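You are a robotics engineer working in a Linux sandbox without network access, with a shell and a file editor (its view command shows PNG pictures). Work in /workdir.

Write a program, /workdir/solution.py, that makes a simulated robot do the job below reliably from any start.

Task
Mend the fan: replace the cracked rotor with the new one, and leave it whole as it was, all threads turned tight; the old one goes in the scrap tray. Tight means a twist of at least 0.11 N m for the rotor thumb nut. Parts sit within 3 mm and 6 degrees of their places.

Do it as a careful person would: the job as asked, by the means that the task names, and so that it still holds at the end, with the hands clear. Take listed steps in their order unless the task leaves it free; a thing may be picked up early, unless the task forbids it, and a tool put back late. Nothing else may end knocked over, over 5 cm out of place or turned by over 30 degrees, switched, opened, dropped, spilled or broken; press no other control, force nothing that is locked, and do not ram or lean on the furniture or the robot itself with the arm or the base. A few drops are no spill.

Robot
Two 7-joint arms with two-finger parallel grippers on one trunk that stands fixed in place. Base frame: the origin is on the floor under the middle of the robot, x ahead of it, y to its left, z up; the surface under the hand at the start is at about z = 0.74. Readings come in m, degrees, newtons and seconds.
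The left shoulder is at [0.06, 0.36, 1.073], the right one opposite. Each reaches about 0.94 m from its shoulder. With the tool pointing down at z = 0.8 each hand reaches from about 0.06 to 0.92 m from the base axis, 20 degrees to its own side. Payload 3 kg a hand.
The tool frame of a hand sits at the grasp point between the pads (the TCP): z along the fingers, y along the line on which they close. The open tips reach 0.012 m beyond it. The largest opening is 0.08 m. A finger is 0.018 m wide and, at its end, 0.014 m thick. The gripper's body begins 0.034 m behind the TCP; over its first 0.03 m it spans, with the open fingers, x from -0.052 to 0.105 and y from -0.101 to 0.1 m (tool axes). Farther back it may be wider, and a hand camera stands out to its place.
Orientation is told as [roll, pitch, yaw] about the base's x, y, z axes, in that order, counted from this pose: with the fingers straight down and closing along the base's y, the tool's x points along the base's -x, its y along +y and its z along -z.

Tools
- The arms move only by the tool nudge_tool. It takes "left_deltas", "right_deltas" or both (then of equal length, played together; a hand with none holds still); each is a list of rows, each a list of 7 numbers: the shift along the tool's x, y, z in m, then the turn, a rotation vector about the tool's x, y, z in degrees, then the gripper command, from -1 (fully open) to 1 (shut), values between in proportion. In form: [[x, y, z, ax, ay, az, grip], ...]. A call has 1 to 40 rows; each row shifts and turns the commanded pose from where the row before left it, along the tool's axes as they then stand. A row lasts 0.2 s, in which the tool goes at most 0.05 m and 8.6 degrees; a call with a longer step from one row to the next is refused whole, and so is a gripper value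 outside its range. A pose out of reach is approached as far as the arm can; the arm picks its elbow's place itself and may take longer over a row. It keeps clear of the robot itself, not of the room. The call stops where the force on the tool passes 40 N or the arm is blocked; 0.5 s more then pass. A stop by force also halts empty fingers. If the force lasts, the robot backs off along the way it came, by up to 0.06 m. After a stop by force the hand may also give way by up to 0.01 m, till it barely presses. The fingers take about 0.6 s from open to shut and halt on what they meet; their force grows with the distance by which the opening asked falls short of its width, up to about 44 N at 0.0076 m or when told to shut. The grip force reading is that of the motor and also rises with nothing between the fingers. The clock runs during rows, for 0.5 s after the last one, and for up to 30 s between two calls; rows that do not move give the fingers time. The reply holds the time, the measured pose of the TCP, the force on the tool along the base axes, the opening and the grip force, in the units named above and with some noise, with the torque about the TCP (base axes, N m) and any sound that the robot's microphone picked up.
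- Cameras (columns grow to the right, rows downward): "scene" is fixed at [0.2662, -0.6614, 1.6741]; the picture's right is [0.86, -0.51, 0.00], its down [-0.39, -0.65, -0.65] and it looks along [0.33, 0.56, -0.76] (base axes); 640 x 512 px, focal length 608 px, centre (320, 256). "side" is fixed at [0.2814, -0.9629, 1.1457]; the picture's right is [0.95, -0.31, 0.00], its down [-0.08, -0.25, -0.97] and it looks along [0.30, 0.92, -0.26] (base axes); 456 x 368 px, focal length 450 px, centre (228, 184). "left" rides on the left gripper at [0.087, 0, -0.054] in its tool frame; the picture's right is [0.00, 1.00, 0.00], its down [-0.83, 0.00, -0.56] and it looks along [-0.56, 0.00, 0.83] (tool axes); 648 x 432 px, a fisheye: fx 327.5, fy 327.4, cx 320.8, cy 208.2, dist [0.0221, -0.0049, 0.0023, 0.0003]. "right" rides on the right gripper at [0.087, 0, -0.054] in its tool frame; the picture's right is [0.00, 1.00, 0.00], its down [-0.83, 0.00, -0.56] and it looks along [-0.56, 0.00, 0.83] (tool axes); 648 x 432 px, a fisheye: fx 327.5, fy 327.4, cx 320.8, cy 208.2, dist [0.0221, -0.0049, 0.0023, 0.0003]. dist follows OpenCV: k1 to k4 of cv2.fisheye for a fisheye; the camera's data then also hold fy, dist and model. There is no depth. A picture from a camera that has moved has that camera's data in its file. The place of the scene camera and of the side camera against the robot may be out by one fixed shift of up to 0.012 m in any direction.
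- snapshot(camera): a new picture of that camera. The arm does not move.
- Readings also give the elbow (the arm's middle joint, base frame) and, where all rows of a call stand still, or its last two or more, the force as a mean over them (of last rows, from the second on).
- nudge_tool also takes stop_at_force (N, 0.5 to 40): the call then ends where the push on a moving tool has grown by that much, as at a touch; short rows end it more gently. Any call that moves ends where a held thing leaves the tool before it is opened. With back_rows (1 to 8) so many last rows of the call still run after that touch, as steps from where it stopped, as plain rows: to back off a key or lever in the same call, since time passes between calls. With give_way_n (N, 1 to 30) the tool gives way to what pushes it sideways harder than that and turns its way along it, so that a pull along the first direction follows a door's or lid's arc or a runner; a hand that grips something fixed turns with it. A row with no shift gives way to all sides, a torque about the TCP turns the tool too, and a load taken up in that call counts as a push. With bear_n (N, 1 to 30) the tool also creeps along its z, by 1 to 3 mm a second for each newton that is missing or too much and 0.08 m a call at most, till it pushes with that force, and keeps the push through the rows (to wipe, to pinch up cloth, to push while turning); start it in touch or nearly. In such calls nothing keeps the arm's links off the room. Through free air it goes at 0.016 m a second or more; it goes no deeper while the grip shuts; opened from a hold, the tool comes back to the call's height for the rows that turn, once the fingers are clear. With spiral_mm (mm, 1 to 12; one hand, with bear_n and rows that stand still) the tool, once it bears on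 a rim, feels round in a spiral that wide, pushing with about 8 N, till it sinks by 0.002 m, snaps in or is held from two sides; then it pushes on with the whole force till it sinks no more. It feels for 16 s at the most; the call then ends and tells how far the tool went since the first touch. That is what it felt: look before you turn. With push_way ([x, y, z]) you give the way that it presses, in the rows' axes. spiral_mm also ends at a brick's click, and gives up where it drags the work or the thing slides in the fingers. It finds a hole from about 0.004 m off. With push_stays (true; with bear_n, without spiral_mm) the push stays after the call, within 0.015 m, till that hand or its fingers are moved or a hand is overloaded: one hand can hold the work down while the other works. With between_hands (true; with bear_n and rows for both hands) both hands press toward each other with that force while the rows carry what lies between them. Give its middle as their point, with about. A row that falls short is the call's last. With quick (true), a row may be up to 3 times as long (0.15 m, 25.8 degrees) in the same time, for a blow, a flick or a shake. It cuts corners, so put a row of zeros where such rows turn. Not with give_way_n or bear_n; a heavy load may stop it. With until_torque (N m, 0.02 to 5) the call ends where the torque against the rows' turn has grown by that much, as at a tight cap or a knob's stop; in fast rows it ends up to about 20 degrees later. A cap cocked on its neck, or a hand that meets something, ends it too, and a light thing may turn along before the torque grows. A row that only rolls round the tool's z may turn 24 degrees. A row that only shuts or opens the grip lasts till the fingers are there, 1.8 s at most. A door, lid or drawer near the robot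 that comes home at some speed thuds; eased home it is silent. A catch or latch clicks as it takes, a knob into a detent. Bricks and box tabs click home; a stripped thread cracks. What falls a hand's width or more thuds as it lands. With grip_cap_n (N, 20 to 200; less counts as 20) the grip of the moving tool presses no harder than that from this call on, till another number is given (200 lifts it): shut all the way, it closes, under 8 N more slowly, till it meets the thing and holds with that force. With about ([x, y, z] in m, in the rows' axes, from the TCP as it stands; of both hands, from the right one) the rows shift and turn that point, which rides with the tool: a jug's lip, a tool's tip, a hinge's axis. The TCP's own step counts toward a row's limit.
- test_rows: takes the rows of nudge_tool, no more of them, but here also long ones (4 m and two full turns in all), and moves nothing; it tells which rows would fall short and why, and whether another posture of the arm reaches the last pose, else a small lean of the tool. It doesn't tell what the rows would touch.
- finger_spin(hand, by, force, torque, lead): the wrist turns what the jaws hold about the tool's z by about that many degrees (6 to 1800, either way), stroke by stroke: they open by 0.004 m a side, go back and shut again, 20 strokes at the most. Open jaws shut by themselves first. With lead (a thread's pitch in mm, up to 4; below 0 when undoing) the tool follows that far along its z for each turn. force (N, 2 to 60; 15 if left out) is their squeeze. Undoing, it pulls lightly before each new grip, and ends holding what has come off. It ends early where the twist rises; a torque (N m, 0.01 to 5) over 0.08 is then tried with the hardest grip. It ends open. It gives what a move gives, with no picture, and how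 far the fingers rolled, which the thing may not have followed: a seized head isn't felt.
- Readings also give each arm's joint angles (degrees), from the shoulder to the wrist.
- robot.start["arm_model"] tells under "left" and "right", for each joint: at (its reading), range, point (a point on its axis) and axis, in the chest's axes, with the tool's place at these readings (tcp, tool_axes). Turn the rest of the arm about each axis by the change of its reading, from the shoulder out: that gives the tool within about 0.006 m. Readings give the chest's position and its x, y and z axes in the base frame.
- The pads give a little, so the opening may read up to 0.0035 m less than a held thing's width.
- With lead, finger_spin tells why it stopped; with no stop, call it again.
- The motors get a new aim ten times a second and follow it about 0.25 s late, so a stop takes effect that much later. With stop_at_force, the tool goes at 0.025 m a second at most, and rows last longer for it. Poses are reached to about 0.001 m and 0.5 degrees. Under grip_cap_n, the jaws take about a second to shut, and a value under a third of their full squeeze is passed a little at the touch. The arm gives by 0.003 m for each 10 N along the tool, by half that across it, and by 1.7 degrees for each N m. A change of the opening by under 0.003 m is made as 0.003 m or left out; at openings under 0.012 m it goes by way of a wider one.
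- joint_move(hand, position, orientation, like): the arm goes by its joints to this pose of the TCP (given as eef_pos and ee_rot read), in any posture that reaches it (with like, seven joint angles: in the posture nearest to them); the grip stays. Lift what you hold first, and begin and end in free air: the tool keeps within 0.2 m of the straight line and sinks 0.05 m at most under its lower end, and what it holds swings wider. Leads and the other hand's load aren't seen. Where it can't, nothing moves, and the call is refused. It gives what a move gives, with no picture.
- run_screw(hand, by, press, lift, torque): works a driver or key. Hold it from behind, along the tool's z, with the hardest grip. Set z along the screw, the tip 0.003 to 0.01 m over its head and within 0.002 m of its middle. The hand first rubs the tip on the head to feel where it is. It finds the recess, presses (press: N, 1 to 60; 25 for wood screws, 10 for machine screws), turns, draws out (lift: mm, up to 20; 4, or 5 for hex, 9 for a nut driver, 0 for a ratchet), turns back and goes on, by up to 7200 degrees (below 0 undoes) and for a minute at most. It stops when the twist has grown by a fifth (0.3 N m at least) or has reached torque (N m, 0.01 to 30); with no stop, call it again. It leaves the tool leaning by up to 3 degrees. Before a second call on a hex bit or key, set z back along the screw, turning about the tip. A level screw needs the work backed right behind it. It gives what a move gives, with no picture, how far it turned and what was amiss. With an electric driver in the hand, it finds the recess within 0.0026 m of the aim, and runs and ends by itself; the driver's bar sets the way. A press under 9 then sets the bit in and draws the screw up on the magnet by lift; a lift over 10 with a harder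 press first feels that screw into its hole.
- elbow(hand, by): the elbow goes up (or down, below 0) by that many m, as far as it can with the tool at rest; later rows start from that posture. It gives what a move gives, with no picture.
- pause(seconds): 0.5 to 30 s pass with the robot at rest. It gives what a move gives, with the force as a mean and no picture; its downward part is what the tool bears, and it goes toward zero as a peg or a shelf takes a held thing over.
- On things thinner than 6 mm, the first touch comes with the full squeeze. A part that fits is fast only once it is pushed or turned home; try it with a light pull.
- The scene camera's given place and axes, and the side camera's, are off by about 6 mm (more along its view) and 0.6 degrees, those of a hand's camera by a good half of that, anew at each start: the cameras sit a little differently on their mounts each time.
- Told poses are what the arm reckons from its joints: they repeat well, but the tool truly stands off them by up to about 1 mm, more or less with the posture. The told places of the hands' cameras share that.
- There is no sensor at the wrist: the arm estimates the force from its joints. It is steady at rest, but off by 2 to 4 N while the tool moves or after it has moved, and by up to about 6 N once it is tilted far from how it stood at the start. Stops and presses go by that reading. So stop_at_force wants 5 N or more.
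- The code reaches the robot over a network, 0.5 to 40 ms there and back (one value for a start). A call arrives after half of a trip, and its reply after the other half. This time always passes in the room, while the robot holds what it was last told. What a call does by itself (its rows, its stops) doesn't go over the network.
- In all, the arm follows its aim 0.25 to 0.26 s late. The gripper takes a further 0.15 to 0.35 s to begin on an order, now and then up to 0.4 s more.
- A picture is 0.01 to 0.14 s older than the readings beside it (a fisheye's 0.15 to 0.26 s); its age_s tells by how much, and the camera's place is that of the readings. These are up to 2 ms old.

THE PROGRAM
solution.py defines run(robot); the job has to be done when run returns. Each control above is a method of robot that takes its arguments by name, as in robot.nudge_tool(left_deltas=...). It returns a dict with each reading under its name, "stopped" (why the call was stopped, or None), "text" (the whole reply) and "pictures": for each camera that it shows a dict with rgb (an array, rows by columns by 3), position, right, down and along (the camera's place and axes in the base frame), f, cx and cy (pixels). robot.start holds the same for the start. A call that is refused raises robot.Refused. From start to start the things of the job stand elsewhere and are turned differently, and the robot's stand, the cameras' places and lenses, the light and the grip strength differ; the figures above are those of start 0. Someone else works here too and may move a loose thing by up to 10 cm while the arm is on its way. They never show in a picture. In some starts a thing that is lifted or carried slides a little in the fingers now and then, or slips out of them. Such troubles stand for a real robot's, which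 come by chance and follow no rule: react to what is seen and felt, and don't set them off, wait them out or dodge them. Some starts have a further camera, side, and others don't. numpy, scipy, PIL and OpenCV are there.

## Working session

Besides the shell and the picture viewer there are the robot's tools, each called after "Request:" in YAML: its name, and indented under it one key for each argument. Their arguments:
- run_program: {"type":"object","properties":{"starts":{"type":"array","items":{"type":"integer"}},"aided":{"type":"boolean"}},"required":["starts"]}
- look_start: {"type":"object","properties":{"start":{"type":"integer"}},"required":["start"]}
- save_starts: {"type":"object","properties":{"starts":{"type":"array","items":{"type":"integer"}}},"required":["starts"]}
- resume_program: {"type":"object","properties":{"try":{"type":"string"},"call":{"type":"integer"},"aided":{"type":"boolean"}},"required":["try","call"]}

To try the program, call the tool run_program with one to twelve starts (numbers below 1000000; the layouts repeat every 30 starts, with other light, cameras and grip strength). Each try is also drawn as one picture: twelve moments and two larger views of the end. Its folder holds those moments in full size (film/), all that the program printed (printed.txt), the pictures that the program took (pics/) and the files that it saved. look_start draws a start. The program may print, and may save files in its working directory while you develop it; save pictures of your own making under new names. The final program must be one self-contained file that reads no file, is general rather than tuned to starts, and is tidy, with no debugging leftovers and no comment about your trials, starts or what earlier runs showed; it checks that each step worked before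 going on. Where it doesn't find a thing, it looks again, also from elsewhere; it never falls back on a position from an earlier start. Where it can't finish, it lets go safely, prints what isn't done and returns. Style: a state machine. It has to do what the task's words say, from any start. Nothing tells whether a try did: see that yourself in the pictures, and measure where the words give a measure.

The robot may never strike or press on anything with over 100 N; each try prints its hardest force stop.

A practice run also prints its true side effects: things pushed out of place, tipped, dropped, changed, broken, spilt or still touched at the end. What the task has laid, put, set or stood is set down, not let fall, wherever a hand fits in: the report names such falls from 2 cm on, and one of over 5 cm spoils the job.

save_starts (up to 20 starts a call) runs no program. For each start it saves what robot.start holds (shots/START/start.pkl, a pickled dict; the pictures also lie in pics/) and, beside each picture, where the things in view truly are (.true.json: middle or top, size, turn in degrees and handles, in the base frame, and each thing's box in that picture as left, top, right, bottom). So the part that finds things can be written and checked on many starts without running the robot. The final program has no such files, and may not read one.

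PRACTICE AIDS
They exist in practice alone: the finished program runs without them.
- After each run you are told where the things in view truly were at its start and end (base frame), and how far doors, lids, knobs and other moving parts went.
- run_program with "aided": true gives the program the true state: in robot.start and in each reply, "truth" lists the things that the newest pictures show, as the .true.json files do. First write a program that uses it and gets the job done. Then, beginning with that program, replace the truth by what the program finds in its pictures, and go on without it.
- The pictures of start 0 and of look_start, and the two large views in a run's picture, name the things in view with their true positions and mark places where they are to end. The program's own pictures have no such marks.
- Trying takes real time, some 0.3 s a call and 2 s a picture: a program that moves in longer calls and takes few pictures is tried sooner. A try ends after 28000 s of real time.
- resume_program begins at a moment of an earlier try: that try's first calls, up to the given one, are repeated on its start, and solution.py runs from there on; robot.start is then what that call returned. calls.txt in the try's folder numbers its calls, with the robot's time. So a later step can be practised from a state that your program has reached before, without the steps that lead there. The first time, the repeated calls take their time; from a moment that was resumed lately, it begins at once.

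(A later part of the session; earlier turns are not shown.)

```bash
cd /workdir && ls && wc -l src/*.py && cat build.sh && cat src/p3_hand.py
```

```text
build.sh
dev
dev_old
pics
runs
shots
solution.py
src
src_base
src_final1
src_final2
src_final3
src_redesign1
src_redesign2
start0
   21 src/p0_head.py
  295 src/p1_see.py
  253 src/p2_parts.py
  245 src/p3_hand.py
   71 src/p4_bench.py
  592 src/p5_skills.py
  263 src/p6_job.py
 1740 total
#!/bin/bash
# usage: build.sh [dev [extra.py]]
cd /workdir; python - "$@" <<'PY'
import glob,sys
s='\n\n'.join(open(f).read() for f in sorted(glob.glob('src/p*.py')))
if len(sys.argv)>1: s+=open('dev/log.py').read()
for f in sys.argv[2:]: s+=open(f).read()
open('solution.py','w').write(s); compile(s,'solution.py','exec'); print(len(s.split('\n')),'lines')
PY
# ---------------------------------------------------------------- arms

WRIST = 0.207  # from the TCP up to the wrist
NEAREST, FARTHEST = 0.31, 0.8  # reach of the wrist from the shoulder
STIFFNESS = 3300  # N/m along the tool
STRAIGHT = 16  # the lean up to which a hand goes about as it is


def prism(profile, half):
    """Points on a piece of the hand, from its outline in x and z and half its width along y."""
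    outline = np.vstack([profile, spread(np.array(profile), 20)])
    return [[x, y, z] for x, z in outline for y in np.linspace(-half, half, round(half / 0.007) + 1)]


BODY = np.vstack([prism([(-0.022, 0.034), (0.022, 0.034), (0.032, 0.1), (-0.032, 0.1)], 0.101),  # the gripper
                  prism([(0.03, 0.042), (0.054, 0.042), (0.054, 0.084), (0.03, 0.084)], 0.022),  # the box on it
                  prism([(-0.099, 0.049), (-0.03, 0.08), (-0.03, 0.1), (-0.114, 0.07)], 0.018),  # the camera
                  prism([(-0.08, 0.108), (0.05, 0.108), (0.05, 0.16), (-0.08, 0.16)], 0.09)])  # the last link


class Trouble(Exception):
    """A step did not go as it should."""


class Hand:
    """One arm. Its poses are those of the TCP, with z up the hand and x pointing away from its camera."""

    TOOL = np.diag([-1.0, 1.0, -1.0])

    def __init__(self, robot, name, readings):
        self.robot, self.name, self.readings = robot, name, readings
        self.side = 1 if name == "left" else -1
        model = robot.start["arm_model"][name]
        self.shoulder = np.add(robot.start["chest position"], model["point"][0])
        self.roll_range = model["range"][6]
        self.posture = list(self.reading("joint angles"))
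        self.camera = Camera()
        self.opening = 0.08  # what the next rows ask of the jaws
        self.load = self.held = None  # the part that it carries, and that part's pose in the hand
        self.sounds = set()

    def reading(self, key):
        return self.readings[f"{self.name}_{key}"]

    @property
    def pose(self):
        return Pose(self.reading("eef_pos"), turn(self.reading("ee_rot"), "xyz"))

    @property
    def width(self):
        return self.reading("gripper_width")

    @property
    def push(self):
        return self.reading("wrist_force")[2]

    @property
    def lost_load(self):
        return self.load is not None and self.width < 0.012

    @property
    def holds_fan(self):
        return not self.opening and not self.load

    @property
    def twisted(self):
        """Whether the upper arm or the forearm has rolled so far that joints will soon be at their ends."""
        joints = self.reading("joint angles")
        return max(abs(joints[2]), abs(joints[4])) > 80

    def hull(self, opening=None):
        """Points on the gripper and on what it carries, or on the empty gripper with this opening."""
        half = (opening or self.opening or self.width) / 2
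        fingers = [[x, side * (half + out), z] for x in (-0.009, 0.009) for side in (1, -1)
                   for out, z in ((0, -0.012), (0.014, -0.012), (0.018, -0.002), (0.022, 0.008), (0.027, 0.02))]
        load = [self.held.place(piece.points[::6]) for piece in self.load.shape] if self.load and not opening else []
        return np.vstack([BODY, fingers, *load])

    def depth(self, pose, opening=None):
        """How far the lowest point of that hull lies under the TCP at a pose."""
        return -(self.hull(opening) @ pose.R[2]).min()

    def forearm(self, pose):
        """Points along the middle of the wrist and of the lower forearm, with the hand at a pose."""
        wrist = pose.place([0, 0, WRIST])
        back = unit((self.shoulder - wrist) * [1, 1, 0])
        return wrist + np.outer([0, 0.05, 0.1, 0.16, 0.22], back) + np.outer([0, 0, 0, 0.04, 0.09], [0, 0, 1])

    def bearing(self, place):
        return math.degrees(math.atan2(place[1] - self.shoulder[1], place[0] - self.shoulder[0]))

    def roll(self, pose, near=None):
        """About what the last joint reads at a pose."""
        near = np.mean(self.roll_range) if near is None else near
        return near + wrap(self.side * (pose.yaw - self.bearing(pose.p)) - near)

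    def reaches(self, pose):
        return (NEAREST < np.linalg.norm(pose.place([0, 0, WRIST]) - self.shoulder) < FARTHEST
                and self.roll_range[0] + 20 < self.roll(pose) < self.roll_range[1] - 20)

    def at_ease(self, pose):
        """Whether the wrist takes a pose with its usual bend; where it doesn't, the forearm has to roll over."""
        wrist = pose.place([0, 0, WRIST])
        slope = 105 - 97 * gap(wrist, self.shoulder) - 129 * (wrist - self.shoulder)[2]  # of the forearm, roughly
        along, _, across = leaning(wrist, self.bearing(wrist), slope).R.T @ pose.R
        roll = self.roll(pose)
        roll += wrap(-self.side * math.degrees(math.atan2(along[1], along[0])) - roll)
        return pose.tilt < STRAIGHT or across[2] > 0.4 and self.roll_range[0] + 10 < roll < self.roll_range[1] - 10

    def straightened(self, pose):
        """The upright pose by way of which the hand takes or leaves a leaning one, if it reaches that."""
        straight = upright(pose.p, pose.p[2], pose.yaw)
        return straight if pose.tilt > STRAIGHT and self.reaches(straight) else pose

    def ceiling(self, pose):
        """How high the hand can rise from a pose."""
        wrist = pose.place([0, 0, WRIST]) - self.shoulder
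        return pose.p[2] - wrist[2] + math.sqrt(max(FARTHEST ** 2 - wrist[:2] @ wrist[:2], 0))

    def way(self, start, goal, step=0.03):
        """Poses along the straight way from one to another; the wrist rolls round the side that it can."""
        now = self.roll(start, self.reading("joint angles")[6])
        spin = self.side * (self.roll(goal) - now) + wrap(self.bearing(goal.p) - self.bearing(start.p))
        if abs(wrap(spin)) < 15:
            spin = wrap(spin)
        lean = Rotation.from_matrix(start.R.T @ turn(-spin) @ goal.R).as_rotvec(degrees=True)
        count = math.ceil(max(1, np.linalg.norm(goal.p - start.p) / step, (abs(spin) + np.linalg.norm(lean)) / 8))
        return [Pose(start.p + share * (goal.p - start.p),
                     turn(share * spin) @ start.R @ Rotation.from_rotvec(share * lean, degrees=True).as_matrix())
                for share in np.linspace(0, 1, count + 1)]

    def rows(self, poses):
        steps = [a.inverse() * b for a, b in zip(poses, poses[1:])]
        return [[*(self.TOOL @ step.p).tolist(),
                 *(self.TOOL @ Rotation.from_matrix(step.R).as_rotvec(degrees=True)).tolist(),
                 1 - 2 * self.opening / 0.08] for step in steps]

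    def rest(self, count):
        return self.rows([Pose([0, 0, 0])] * (count + 1))

    def call(self, control, **arguments):
        try:
            reply = getattr(self.robot, control)(**arguments)
        except self.robot.Refused as refusal:
            raise Trouble(f"{control} was refused: {refusal}") from refusal
        self.readings.update(reply)
        for sounds in re.findall(r"heard: (.*)", reply["text"]):
            self.sounds.update(re.findall(r"\w+", sounds))
        return reply

    def can_go(self, hover, pose):
        """Asks the robot whether the arm gets to a pose by way of another over it."""
        start, goal = self.straightened(self.pose), self.straightened(hover).raised(0.05)
        rows = self.rows([self.pose, *self.way(start, goal, 0.1)[:-1:2], goal, hover, pose])
        return "fall short" not in self.call("test_rows", **{f"{self.name}_deltas": rows})["text"]

    def play(self, rows, **options):
        """Plays rows till they end or the hand meets what it feels for; any other stop is trouble."""
        for first in range(0, len(rows), 40):
            reply = self.call("nudge_tool", **{f"{self.name}_deltas": rows[first:first + 40]}, **options)
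            stop = reply["stopped"] or ""
            if self.lost_load or "left the tool" in stop:
                raise Trouble(f"the {self.name} hand has lost its hold")
            if "out of reach" in reply["text"]:
                raise Trouble(f"the {self.name} hand fell short")
            if stop and options.keys() & {"stop_at_force", "spiral_mm"}:
                return
            if stop:
                raise Trouble(f"the {self.name} hand was stopped: {stop}")

    def move(self, goal, step=0.03):
        self.play(self.rows(self.way(self.pose, goal, step)))

    def rise(self, by, step=0.015):
        self.move(self.pose.raised(by), step)

    def misses(self, goal, shift=0.0006, swing=0.4):
        miss = self.pose.inverse() * goal
        return np.linalg.norm(miss.p) > shift or miss.tilt > swing or abs(miss.yaw) > swing

    def settle(self, goal):
        """Moves to a pose nearby and takes out what the arm misses it by."""
        for _ in range(3):
            if self.misses(goal):
                self.move(goal, 0.01)

    def feel(self, goal):
        """Moves slowly toward a pose till it is there or meets something."""
        self.play(self.rows(self.way(self.pose, goal, 0.004)), stop_at_force=6)

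    def wriggle(self):
        """Turns the load clockwise under a light push, so that its bore finds the shaft."""
        self.play(self.rows(self.way(self.pose, self.pose * upright((0, 0), 0, -80))) + self.rest(4), bear_n=8)
        self.ease()

    def raise_elbow(self):
        """Brings back an elbow that has swung aside, where it could meet the other arm or the things."""
        out = unit((self.pose.place([0, 0, WRIST]) - self.shoulder)[:2])
        elbow = self.reading("elbow") - self.shoulder
        if abs(out[0] * elbow[1] - out[1] * elbow[0]) > 0.09:
            self.call("elbow", hand=self.name, by=0.3)

    def untwist(self, home):
        """Goes up, and on by its joints to a pose in free air and its first posture; failing that, from that pose."""
        for pose in (self.pose.at_height(home.p[2]), home):
            with suppress(Trouble):
                self.move(pose)
            with suppress(Trouble):
                self.raise_elbow()
                self.call("joint_move", hand=self.name, position=home.p.tolist(), orientation=[0, 0, 0],
                          like=self.posture)
                break
        self.play(self.rest(1))

    def jaws(self, opening):
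        self.opening = opening
        self.play(self.rest(1))

    def take(self, part):
        """Notes that the shut jaws carry a part from now on."""
        self.load, self.held = part, self.pose.inverse() * part.pose
        if part.period:
            self.held = part.turned_toward(self.held, 0)
        elif abs(self.held.R[1, 2]) < 0.4:
            lean = 0 if self.held.tilt < 10 else lean_of(self.held)
            self.held = leaning(self.held.place(part.middle), 0, lean) * Pose(-part.middle)
        part.seated, part.tried = False, []

    def ease(self):
        """Takes off the push that the arm still bears down with."""
        self.play(self.rest(2))
        for _ in range(4):
            if self.push > 6:
                self.rise((self.push - 2) / STIFFNESS, 0.004)

    def let_go(self):
        self.ease()
        if self.load:
            self.load.pose = self.pose * self.held
        self.load = None
        self.jaws(min(self.width + PLAY, 0.08))

    def look(self):
        self.play(self.rest(2))
        return View(self.call("snapshot", camera=self.name)["pictures"][self.name], self.camera)
```

```bash
cd /workdir && cat src/p5_skills.py
```

```text
# ---------------------------------------------------------------- handling things

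LOOKOUT = TALL + 0.05
NOSE_DOWN, NOSE_UP = 45, -32  # how far a hand can lean with its fingertips at the table
PITCH = 1.25  # of the nut's thread, in mm
ROOMY = (0.015, 0.005, 0, -0.002)  # margins between a hand and the things round the part that it comes for
TIGHT = (-0.006, -0.012)  # margins with which it may have to feel its way in


def best_lean(held):
    """The lean of a hand in which what it holds comes nearest to standing, or else to lying flat."""
    if abs(held.R[1, 2]) > 0.4 or held.tilt < 1:
        return 0
    lean = lean_of(held)
    goal = 0 if NOSE_UP - 28 < -lean < NOSE_DOWN + 28 else math.copysign(90, lean)
    return np.clip(goal - lean, NOSE_UP, NOSE_DOWN)


def tilt_left(held):
    return (leaning([0, 0, 0], 0, best_lean(held)) * held).tilt


def alike(a, b):
    return gap(a.p, b.p) < 0.01 and Rotation.from_matrix(a.R.T @ b.R).magnitude() < math.radians(25)


class Fitter:
    """Both hands, what they know of the things, and the moves that the steps are made of."""

    def __init__(self, robot):
        readings = dict(robot.start)
        self.hands = [Hand(robot, name, readings) for name in ("right", "left")]
        self.fan, self.guard, self.nut, self.tray = make_fan(), make_guard(), make_nut(), make_tray()
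        self.old, self.new = make_rotor("cracked rotor", "tan", True), make_rotor("new rotor", "blue", False)
        self.clips = [make_clip(hand) for hand in self.hands]
        self.parts = [*self.clips, self.guard, self.nut, self.old, self.new]
        self.bench = Bench([self.fan, self.tray, *self.parts])

    # getting about

    def other(self, hand):
        return self.hands[hand is self.hands[0]]

    @property
    def centre(self):
        """The middle of the work: at the fan, or ahead of the robot while the fan isn't found."""
        return upright(self.fan.pose.p if self.fan.pose else (0.52, 0), TABLE)

    def serves(self, hand, pose):
        """Whether a hand reaches a pose without getting in the way of the other, be that parked or at work."""
        least = 0.2 if self.other(hand).holds_fan else -0.22
        return hand.reaches(pose) and hand.side * (pose.p[1] - self.centre.p[1]) > least

    def clearance(self, hand, poses, *without, opening=None):
        """How near an arm and its load come to anything at these poses, and straight up from the last of them."""
        hull, without = hand.hull(opening), (hand.load, *without)
        return min(self.bench.clearance(poses[-1].place(hull), without, rising=True),
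                   self.bench.clearance(np.vstack([pose.place(hull) for pose in poses]), without),
                   self.bench.clearance(np.vstack([hand.forearm(pose) for pose in poses]), without, girth=0.055))

    def home(self, hand):
        x, y, _ = self.centre.p
        return upright((min(x, 0.5), y + 0.48 * hand.side), LOOKOUT)

    def cross(self, hand, goal):
        """Takes a hand to a pose, over whatever stands between."""
        if not hand.misses(goal, 0.003, 1):
            return
        if hand.twisted:
            hand.untwist(self.home(hand))
        stops = [hand.pose, hand.straightened(hand.pose), hand.straightened(goal), goal]
        lowest = max(min(hand.pose.p[2], goal.p[2]), SAFE + max(map(hand.depth, stops)))
        for level in np.arange(lowest, max(lowest, LOOKOUT) + 0.01, 0.01):
            route = [pose.at_height(max(pose.p[2], min(level, hand.ceiling(pose)))) for pose in stops]
            if self.clearance(hand, [pose for leg in itertools.pairwise(route) for pose in hand.way(*leg)]) > 0.015:
                break
        for pose in route:
            if hand.misses(pose, 0.003, 1):
                hand.move(pose)
        hand.raise_elbow()
        if hand.misses(goal, 0.003, 1):
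            hand.move(goal)

    def park(self, hand):
        """Takes a hand out of the way, unless it holds something."""
        if hand.opening:
            self.cross(hand, self.home(hand))

    def travel(self, hand, goal):
        self.park(self.other(hand))
        self.cross(hand, goal)

    def above(self, hand, pose, opening=None):
        """From where a hand lowers its load to a pose."""
        return pose.raised(max(0.045, SAFE + hand.depth(pose, opening) - pose.p[2]))

    def hover(self, hand, pose):
        """From where an open hand comes to a pose: along its fingers, and flatter under the cage."""
        back = (self.above(hand, pose, PLAY).p[2] - pose.p[2]) * pose.R[:, 2] / max(pose.R[2, 2], 0.5)
        under = not in_cage(pose) and gap(pose.p, self.centre.p) < self.fan.radius
        return Pose(pose.p + back + under * back * [1, 1, 0], pose.R)

    # looking

    def look(self, hand, pose=None):
        if pose:
            self.travel(hand, pose)
        view = hand.look()
        self.bench.learn(view)
        return view

    def tour(self, hands, stops=4):
        """Pictures from high over the table, one place after another."""
        for hand in hands:
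            for x, y, yaw in ((-0.1, 0.22, 0), (-0.03, 0.48, -90), (0, 0.18, -160), (0.1, 0.3, -30))[:stops]:
                pose = self.centre * upright((x, y * hand.side), LOOKOUT - TABLE, yaw * hand.side)
                if hand.reaches(pose):
                    yield self.look(hand, pose)

    def anywhere(self, view, part, level=TABLE):
        """Places all over the table at which a picture shows a part, each with its share of the outline."""
        guesses = sightings(view, part, self.centre.at_height(level), 0.75)
        fits = [fit_resting(part.shape, guess, [view]) for guess in guesses if self.may_be(part, guess.p)]
        return [(pose, support) for pose, support in fits if support > (0.3 if part.period else 0.25)]

    def nearby(self, view, part, around):
        """Where a picture shows a part that stands at a pose or has been moved from there, if it does."""
        stayed, support = fit_resting(part.shape, around, [view])
        moved = [fit_resting(part.shape, guess, [view]) for guess in sightings(view, part, around, 0.12)[:2]]
        pose, support = best([(stayed, support + 0.05)] + moved)
        return pose if support > part.least + 0.05 else None

    def confirm(self, view, part, within):
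        """Measures a part anew, if a picture shows it this near to where it is thought to be."""
        shape, least = (KNOB, 0.15) if part is self.guard else (part.shape, part.least)
        pose, support = fit_resting(shape, part.pose, [view])
        if support < least or gap(pose.p, part.pose.p) > within:
            return False
        part.pose = pose
        return True

    def fan_as_it_is(self):
        if not self.guard.seated:
            return self.fan
        clips = [piece for clip in self.clips if clip.seated for piece in placed(clip.shape, clip.seat)]
        return replace(self.fan, shape=self.guard.shape + clips)

    def place_fan(self, pose):
        for part in self.parts:
            if part.seated:
                part.pose = pose * (self.fan.pose.inverse() * part.pose if part.pose else part.seat)
        self.fan.pose = pose

    def fan_stays(self, view):
        """Measures the fan anew and tells whether it stands where it stood."""
        before = self.fan.pose
        pose = self.nearby(view, self.fan_as_it_is(), before)
        if pose:
            self.place_fan(pose)
        return pose is not None and gap(pose.p, before.p) < 0.01

    def find_fan(self):
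        """Sweeps the table from near to far, since the fingers hide much of what lies ahead of a hand."""
        for y, hand, x in itertools.product((0.15, 0.35, 0), self.hands[::-1], (0.45, 0.58, 0.7)):
            view = self.look(hand, upright((x, y * hand.side), LOOKOUT))
            pose, _ = best(self.anywhere(view, self.fan_as_it_is(), RIM))
            if pose:
                self.place_fan(pose)
                self.bench.account_for(self.fan)
                return
        raise Trouble("the fan is not to be seen")

    def see_fan(self, hand):
        """Goes over the fan with an empty hand and measures it."""
        for attempt in range(4):
            view = self.look(hand, self.fan.pose.raised(0.105 if self.guard.seated else 0.075))
            if self.fan_stays(view):
                return view
            if attempt == 1:
                self.find_fan()
        raise Trouble("the fan can't be measured")

    def calibrate(self, hand):
        """Learns how a camera sits on its mount from the knob and the clips, seen from four sides."""
        self.see_fan(hand)
        views = [self.look(hand, self.fan.pose * upright((0, 0), 0.105, yaw * hand.side)) for yaw in (45, 0, -50, -120)]
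        shape = [piece for piece in self.fan_as_it_is().shape if piece.colour != "pale"]
        pose, support = fit(shape, self.fan.pose, views, (0.01, 0.01, 0), (0, 0, 5), reach=16, learn=True)
        if support < 0.5:
            hand.camera.mount = Pose([0, 0, 0])
            raise Trouble(f"the {hand.name} camera's pictures of the fan disagree")
        hand.camera.doubt *= 0
        self.place_fan(pose)

    def viewpoints(self, hand, part, around):
        """Up to three poses, well apart, from which a hand's camera has a free view of a place."""
        target = around.place(part.middle)
        see_through = [part, self.fan] if in_cage(around) else [part]
        heights = 0.12 + 0.6 * part.radius + np.array([0, 0.06, 0.12, 0.18])
        poses = []
        for height, yaw in itertools.product(heights, sorted(range(-180, 180, 30), key=abs)):
            pose = upright(target, around.p[2] + height, around.yaw + yaw) * Pose([-0.05, 0, 0])
            sight = np.linspace(pose.place([-0.087, 0, 0.054]), target + [0, 0, 0.03], 20)
            if (len(poses) < 3 and all(abs(wrap(pose.yaw - other.yaw)) > 45 for other in poses)
                    and self.serves(hand, pose) and self.clearance(hand, [pose]) > 0.02
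                    and self.bench.clearance(sight, see_through) > -0.003):
                poses.append(pose)
        return poses

    def may_be(self, part, places):
        """Whether places lie over the table and apart from the part's twin."""
        twins = [twin for twin in self.clips if part in self.clips and twin is not part]
        apart = [np.linalg.norm(places - twin.pose.place(twin.middle), axis=-1) > 0.016 for twin in twins]
        return np.all([self.bench.bears(places), *apart], 0)

    def make_out(self, part, views, around):
        """The pose in which pictures show a part, however it lies, if they do."""
        if part is self.tray:
            return self.nearby(views[0], part, around)
        guesses = sightings(views[0], part, around.at_height(TABLE), 0.12)[:2] + [self.fan.pose * part.seat]
        guesses += hunches(part, views, around, partial(self.may_be, part))
        fits = [fit_fallen(part, guess, views) for guess in guesses]
        if part is self.guard:
            fits = [(pose, support) for pose, support in fits if fit_resting(KNOB, pose, views)[1] > 0.4]
        pose, support = best((pose, support) for pose, support in fits if self.may_be(part, pose.place(part.middle)))
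        return part.turned_toward(pose, around.yaw) if support > part.least + 0.12 else None

    def examine(self, part, around):
        """Looks closely at a place from several sides and tells whether the part is about there."""
        around = upright(around.place(part.middle), CAGE if in_cage(around) else TABLE, around.yaw)
        choices = [(hand, self.viewpoints(hand, part, around)) for hand in (part.hand, self.other(part.hand))]
        hand, poses = max(choices, key=lambda choice: min(len(choice[1]), 2))
        views = [self.look(hand, pose) for pose in poses[:1 if part is self.tray else 3]]
        pose = views and self.make_out(part, views, around)
        if pose:
            part.seated = self.on_shaft(part, pose)
            part.pose = (self.fan.pose * part.seat).at_height(pose.p[2]) if part.seated and not part.period else pose
        return bool(pose)

    def on_shaft(self, part, pose):
        """Whether a part at this pose is on its shaft or pin, if not quite home."""
        off = part.seat and (self.fan.pose * part.seat).inverse() * pose
        return bool(off and math.hypot(*off.p[:2]) < 0.008 and abs(off.p[2]) < part.entry + 0.006 and off.tilt < 12)

    def likely_places(self, part):
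        """Where to look for a thing: where it was, under that, on the fan, all over the table, and round the fan."""
        if part.pose:
            yield from (part.pose, part.pose.at_height(TABLE))
        yield self.fan.pose
        for view in self.tour((part.hand, self.other(part.hand))):
            yield from (guess for guess, _ in self.anywhere(view, part))
        yield from (self.centre * Pose(place) for place in circle(0.17, count=4))

    def locate(self, part):
        for around in self.likely_places(part):
            if self.examine(part, around) and (gap(around.p, part.pose.p) < 0.04 or self.examine(part, part.pose)):
                return
        raise Trouble(f"the {part.name} is not to be seen")

    def regard(self, hand):
        """Looks how the load sits between the fingers."""
        view = self.look(hand)
        hand.held = hand.pose.inverse() * fit_held(hand.load, hand.pose, hand.held, view)[0]
        return view

    # taking

    def straddle(self, hand, part, pose):
        """Brings the open jaws round a part; backs off and tells so if the part isn't there."""
        offset = part.pose.inverse() * pose
        hand.opening = part.opening
        hover = self.hover(hand, pose)
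        if not self.confirm(self.look(hand, hover), part, 0.012):
            return False
        before = math.inf
        while pose.p[2] + 0.003 < hand.pose.p[2] < before - 0.002:  # the force reading may stop it in free air
            before = hand.pose.p[2]
            hand.feel(part.pose * offset)
        short = hand.pose.p[2] - pose.p[2]
        half_hidden = part.caged or not (part.seated or part.period)
        if short < (0.008 if half_hidden else 0.003) and (self.confirm(self.look(hand), part, 0.004) or half_hidden):
            if short < 0.003:
                hand.settle((part.pose * offset).at_height(hand.pose.p[2]))
            return True
        hand.move(hover, 0.015)
        return False

    def grasp(self, hand, part, pose):
        """Shuts a hand on a part and tells whether it has it."""
        if not self.straddle(hand, part, pose):
            return False
        hand.jaws(0)
        askew = abs(pose.R[:, 1] @ part.pose.R[:, 2]) > 0.4
        if abs(hand.width - part.width) < 0.004 or askew and hand.width > 0.015:
            self.confirm(self.look(hand), part, 0.008)
            return True
        hand.jaws(part.opening)
        hand.move(self.hover(hand, pose), 0.015)
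        return False

    def pick_up(self, hand, part, pose):
        """Grips a loose part and draws it back the way that the hand came, and out from under the fan's cage."""
        if not self.grasp(hand, part, pose):
            return False
        back = self.hover(hand, hand.pose)
        hand.take(part)
        hand.move(back, 0.015)
        under = self.fan.radius + part.radius - gap(back.p, self.centre.p)
        if under > 0 and not part.caged:
            hand.move(Pose(back.p + under * unit((back.p - self.centre.p) * [1, 1, 0]), back.R), 0.015)
        return True

    def square_grasp(self, part, pose, margin):
        """How a part's own hand takes it squarely, if it stands free on the bare table at this pose."""
        if pose.tilt > 1 or pose.p[2] > TABLE + 0.001 or gap(pose.p, self.tray.pose.p) < TRAY_HALF:
            return None
        yaws = sorted((wrap(yaw) for yaw in range(0, 360, part.period or 15)), key=abs)
        grasps = (pose * upright((0, 0), part.grasp, yaw) for yaw in yaws)
        return next((grasp for grasp in grasps if self.gets_at(part.hand, part, grasp, margin)), None)

    def side_grasps(self, part, pose):
        """Ways to take a part by its sides however it lies, first those from which the hand turns it best upright."""
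        lies = 10 < pose.tilt < 170
        yaws = pose.heading + np.arange(0, 360, 180 if lies else 30)
        if part.period:
            place = pose.place([0, 0, part.grasp])
            return [leaning(place, yaw, lean_of(upright((0, 0), 0, -yaw) * pose) + lean)
                    for lean in (0, NOSE_UP, -NOSE_UP) for yaw in yaws]
        place = pose.place(part.middle) + [*0.003 * pose.R[:2, 2], 0.003]
        place[2] = max(place[2], pose.place(part.shape[0].points)[:, 2].min() + 0.0157)
        grasps = [leaning(place, yaw, lean).raised(higher)
                  for higher in (0, 0.006 * in_cage(pose)) for lean in (0, 20, NOSE_UP, NOSE_DOWN) for yaw in yaws]
        return sorted(grasps, key=lambda grasp: round(tilt_left(grasp.inverse() * pose) / 15))

    def passes(self, hand, part, pose, over, margin, *without):
        """Whether an open hand can go between a pose at a part and another over that."""
        way = [pose, Pose((pose.p + over.p) / 2, pose.R), over]
        return (self.serves(hand, pose) and hand.reaches(over)
                and pose.p[2] - hand.depth(pose, part.opening) > TABLE - 0.001
                and self.clearance(hand, way, part, *without, opening=part.opening) > margin
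                and (hand.at_ease(pose) or hand.can_go(over, pose)))

    def gets_at(self, hand, part, pose, margin, *without):
        return self.passes(hand, part, pose, self.hover(hand, pose), margin, *without)

    def choose_grasp(self, part, margins, *without):
        """A hand and a pose, unlike those tried, in which to get hold of a part; in a tight spot askew."""
        sides = self.side_grasps(part, part.pose)
        yaws = [] if part.period else sorted(range(0, 360, 30), key=lambda yaw: abs(wrap(yaw, 90)))
        shifts = ((0, 0.004 * part.caged), (0.005, 0.004), (-0.005, 0.004), (0, 0.007), (-0.005, 0.007))
        askew = [leaning(sides[0].p, sides[0].yaw + yaw, lean).raised(higher) * Pose([aside, 0, 0])
                 for aside, higher in shifts for yaw in yaws for lean in (0, NOSE_UP, NOSE_DOWN)]
        for margin in margins:
            for grasps in [sides] + [askew] * (margin <= 0):
                choices = itertools.product((part.hand, self.other(part.hand)), grasps)
                for hand, grasp in sorted(choices, key=lambda choice: not Hand.at_ease(*choice)):
                    fresh = not any(alike(grasp, other) for other in part.tried)
                    if fresh and self.gets_at(hand, part, grasp, margin, *without):
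                        return hand, grasp
        return None

    def make_ready(self, part):
        """Sees to it that a loose part stands upright where its own hand gets at it; gives the pose to take it in."""
        for _ in range(8):
            self.locate(part)
            square = self.square_grasp(part, part.pose, 0.015) or self.square_grasp(part, part.pose, 0.006)
            if square or part.seated:
                return square
            choice = self.choose_grasp(part, ROOMY)
            if not choice and self.make_room(part):
                continue
            choice = choice or self.choose_grasp(part, TIGHT)
            if not choice:
                part.tried.clear()
                raise Trouble(f"there is no way to get at the {part.name}")
            hand, grasp = choice
            part.tried.append(grasp)
            if self.pick_up(hand, part, grasp):
                self.put_aside(hand)
        raise Trouble(f"the {part.name} can't be stood up")

    def make_room(self, part):
        """Takes away the rotor or the guard that keeps the hands from a small part, and tells whether one did."""
        for other in (self.old, self.new, self.guard):
            free = not other.seated or part is self.nut
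            if free and not part.period and self.choose_grasp(part, ROOMY, other):
                self.locate(other)
                self.take(other)
                self.put_aside(other.hand)
                return True
        return False

    def fetch(self, part):
        for _ in range(4):
            grasp = self.make_ready(part)
            if grasp and self.pick_up(part.hand, part, grasp):
                return
        raise Trouble(f"the {part.name} can't be picked up")

    def steady(self, hand):
        """Holds the fan down by the knob of its guard, leaning away to leave room for the other arm."""
        self.see_fan(hand)
        pose = self.guard.pose * leaning([0, 0, self.guard.grasp + 0.0015], -90 * hand.side, -14)
        if not self.grasp(hand, self.guard, pose):
            raise Trouble("the knob can't be gripped")
        hand.play(hand.rest(8), bear_n=24, push_way=(-hand.TOOL @ hand.pose.R[2]).tolist(), push_stays=True)

    def beside_pin(self, clip):
        """Where a hand waits, turned as it works on its clip, while the other is at the knob."""
        return self.fan.pose * clip.seat * Pose([-0.11, 0, 0.06])

    def centre_on_nut(self, hand):
        """Sets the open jaws straight round the nut and gives the nut's height over its seat."""
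        hand.opening = self.nut.opening
        view = self.look(hand)
        self.fan_stays(view)
        seat = self.fan.pose * self.nut.seat
        guess = seat.at_height(hand.pose.p[2] - self.nut.grasp)
        pose, support = best(fit(self.nut.shape, guess.raised(up), [view], (0.0003, 0.0003, 0.004))
                             for up in (-0.004, 0, 0.004))
        if support < 0.25:
            raise Trouble("the thumb nut is not on the shaft")
        self.nut.pose = seat.at_height(pose.p[2])
        hand.settle(self.nut.pose.raised(self.nut.grasp))
        return pose.p[2] - seat.p[2]

    def spin_nut(self, hand, by, **options):
        """Turns the nut stroke by stroke and gives what the robot says of it."""
        hand.load, self.nut.seated = None, True
        return hand.call("finger_spin", hand=hand.name, by=by, lead=math.copysign(PITCH, by), **options)["text"]

    def unscrew(self, hand):
        """A nut that rests at the thread's start drags the fan if it is undone there, so no call begins there."""
        for _ in range(7):
            height = self.centre_on_nut(hand)
            if height > 0.0055:
                self.spin_nut(hand, 360, torque=0.16)
            if "come off" in self.spin_nut(hand, -1440 if height > 0.0035 else -720):
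                hand.jaws(0)
                self.nut.pose = hand.pose * Pose([0, 0, -self.nut.grasp])
                return
        raise Trouble("the thumb nut won't come off")

    def take_off(self, part):
        """Takes a part off the fan. For a clip, the other hand stays on the knob."""
        hand = part.hand
        if part in self.clips:
            self.steady(self.other(hand))
            self.travel(hand, self.beside_pin(part))
        elif self.sits(part, part.pose):
            self.see_fan(hand)
        reach = self.straddle if part is self.nut else self.grasp
        if not reach(hand, part, part.pose * Pose([0, 0, part.grasp])):
            raise Trouble(f"the {part.name} can't be gripped on the fan")
        if part is self.nut:
            self.unscrew(hand)
        hand.take(part)
        self.lift_clear(hand)
        if part in self.clips:
            hand.move(self.beside_pin(part))

    def take(self, part):
        if part.seated:
            self.take_off(part)
        else:
            self.fetch(part)

    # putting

    def lower(self, hand, level):
        """Lowers a load till it meets something, and gives the height over a level at which it does."""
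        for _ in range(2):
            hand.feel(hand.pose.at_height(level + hand.depth(hand.pose) - 0.005))
            if hand.pose.p[2] - hand.depth(hand.pose) < level + 0.003:
                break
            self.regard(hand)
        return hand.pose.p[2] - hand.depth(hand.pose) - level

    def withdraw(self, hand):
        hand.let_go()
        hand.rise(0.05)

    def set_down(self, hand, level):
        """Stands the load on what lies under it, if that is at the level expected."""
        start = hand.pose
        if self.lower(hand, level) > 0.005:
            hand.move(start, 0.015)
            return False
        self.withdraw(hand)
        return True

    def free_places(self, hand, part):
        """Places to set a part down, the best first: bare, away from the fan and the edges, and in easy reach."""
        x, y = X - self.centre.p[0], Y - self.centre.p[1]
        inland = np.min([self.bench.inland, x + 0.23, 0.68 - np.abs(y)], 0)
        room = np.minimum(self.bench.room([part]), inland)
        for item, user in [(self.guard, self.guard.hand)] * self.guard.seated + [(part, hand)]:
            spare = room - item.radius
            merit = np.minimum(spare, 0.1) + 0.4 * np.minimum(inland - item.radius, 0.2)
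            merit += np.minimum(0.7 * np.hypot(x, y), 0.19 + 0.2 * item.radius) - 0.1 * np.hypot(x, y)
            fit_for_it = room > item.core + 0.005
            for arm in {user, item.hand}:
                reach = np.hypot(X - arm.shoulder[0], Y - arm.shoulder[1])
                merit -= np.maximum(np.abs(reach - 0.53) - 0.1, 0) + 0.5 * np.maximum(0.2 - arm.side * y, 0)
                fit_for_it &= reach < FARTHEST - 0.015
            cells = np.argsort(np.where(fit_for_it, -merit, np.inf), axis=None)[:fit_for_it.sum()]
            if len(cells):
                room = np.minimum(room, np.hypot(X - X.flat[cells[0]], Y - Y.flat[cells[0]]) - item.radius)
        return np.column_stack([X.flat[cells], Y.flat[cells]])[:2000:7]

    def choose_place(self, hand, spurned):
        """A pose in which to set the load down: where its own hand gets at it, or where it can be stood up next."""
        part, lean = hand.load, best_lean(hand.held)
        yaws = sorted(range(-180, 180, 15), key=abs)
        for margin, place, yaw in itertools.product((0.02, 0.008, -0.002), self.free_places(hand, part), yaws):
            pose = leaning([*place, TABLE], hand.pose.yaw + yaw, lean)
            pose = pose.raised(hand.depth(pose))
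            if (any(gap(place, other) < 0.08 for other in spurned) or not hand.at_ease(pose)
                    or not self.passes(hand, part, pose, self.above(hand, pose), margin)):
                continue
            left = part.on_table(pose * hand.held)
            if left.tilt < 45:
                if self.square_grasp(part, left, margin):
                    return pose
            elif gap(place, part.pose.p) > 0.05:
                grasps = filter(hand.at_ease, self.side_grasps(part, left)[:2])
                if any(self.gets_at(hand, part, grasp, margin + 0.015) for grasp in grasps):
                    return pose
        raise Trouble(f"there is no room for the {part.name}")

    def put_aside(self, hand):
        """Stands the load on a free part of the table."""
        spurned = []
        for _ in range(3):
            pose = self.choose_place(hand, spurned)
            self.travel(hand, self.above(hand, pose))
            self.regard(hand)
            if self.set_down(hand, TABLE):
                return
            spurned.append(pose.p)
        raise Trouble(f"the {hand.load.name} can't be set down")

    def over_seat(self, hand, height):
        return (self.fan.pose * hand.load.seat).raised(height) * hand.held.inverse()

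    def aim(self, hand):
        """Measures the load and its seat in one picture, and tells whether the fan has stayed where it was."""
        view = self.regard(hand)
        if hand.load not in self.clips:
            return self.fan_stays(view)
        pose, support = fit([tab(hand.side, -0.0045, 0.004)], self.fan.pose, [view], (0.003, 0.003, 0))
        if support > 0.25:
            self.place_fan(pose)
        return support > 0.25

    def sits(self, part, pose, rest=0.0):
        """Whether a part at this pose is on its seat, or at this height straight over it."""
        off = (self.fan.pose * part.seat).raised(rest).inverse() * pose
        twist = wrap(off.yaw, 180) if part is self.guard else 0
        play = 0.003 if part is self.nut else 0.004
        return math.hypot(*off.p[:2]) < 0.003 and abs(off.p[2]) < play and off.tilt < 2.5 and abs(twist) < 2

    def offer(self, hand, rest=0.0):
        """Lowers the load over its shaft or pins till it rests at this height over its seat."""
        part = hand.load
        for attempt in range(7):
            self.travel(hand, self.over_seat(hand, part.entry + 0.025))
            if not self.aim(hand):
                continue
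            hand.settle(self.over_seat(hand, part.entry + 0.006))
            level = (self.fan.pose * part.seat).p[2] + rest
            if self.lower(hand, level) > 0.003 and attempt % 2 and part is not self.guard:
                hand.play(hand.rest(8), bear_n=8, spiral_mm=4)
                self.lower(hand, level)
            if part is self.nut:
                hand.wriggle()
                self.fan_stays(self.look(hand))
            self.regard(hand)
            if self.sits(part, hand.pose * hand.held, rest):
                return
            self.lift_clear(hand)
        raise Trouble(f"the {part.name} won't go on")

    def lift_clear(self, hand):
        """Draws the load straight up off its shaft or pins."""
        height = self.over_seat(hand, hand.load.entry + 0.015).p[2]
        hand.move(hand.pose.at_height(max(height, hand.pose.p[2] + 0.01)), 0.004)

    def leave_on_fan(self, hand):
        part = hand.load
        self.withdraw(hand)
        part.seated = True
```

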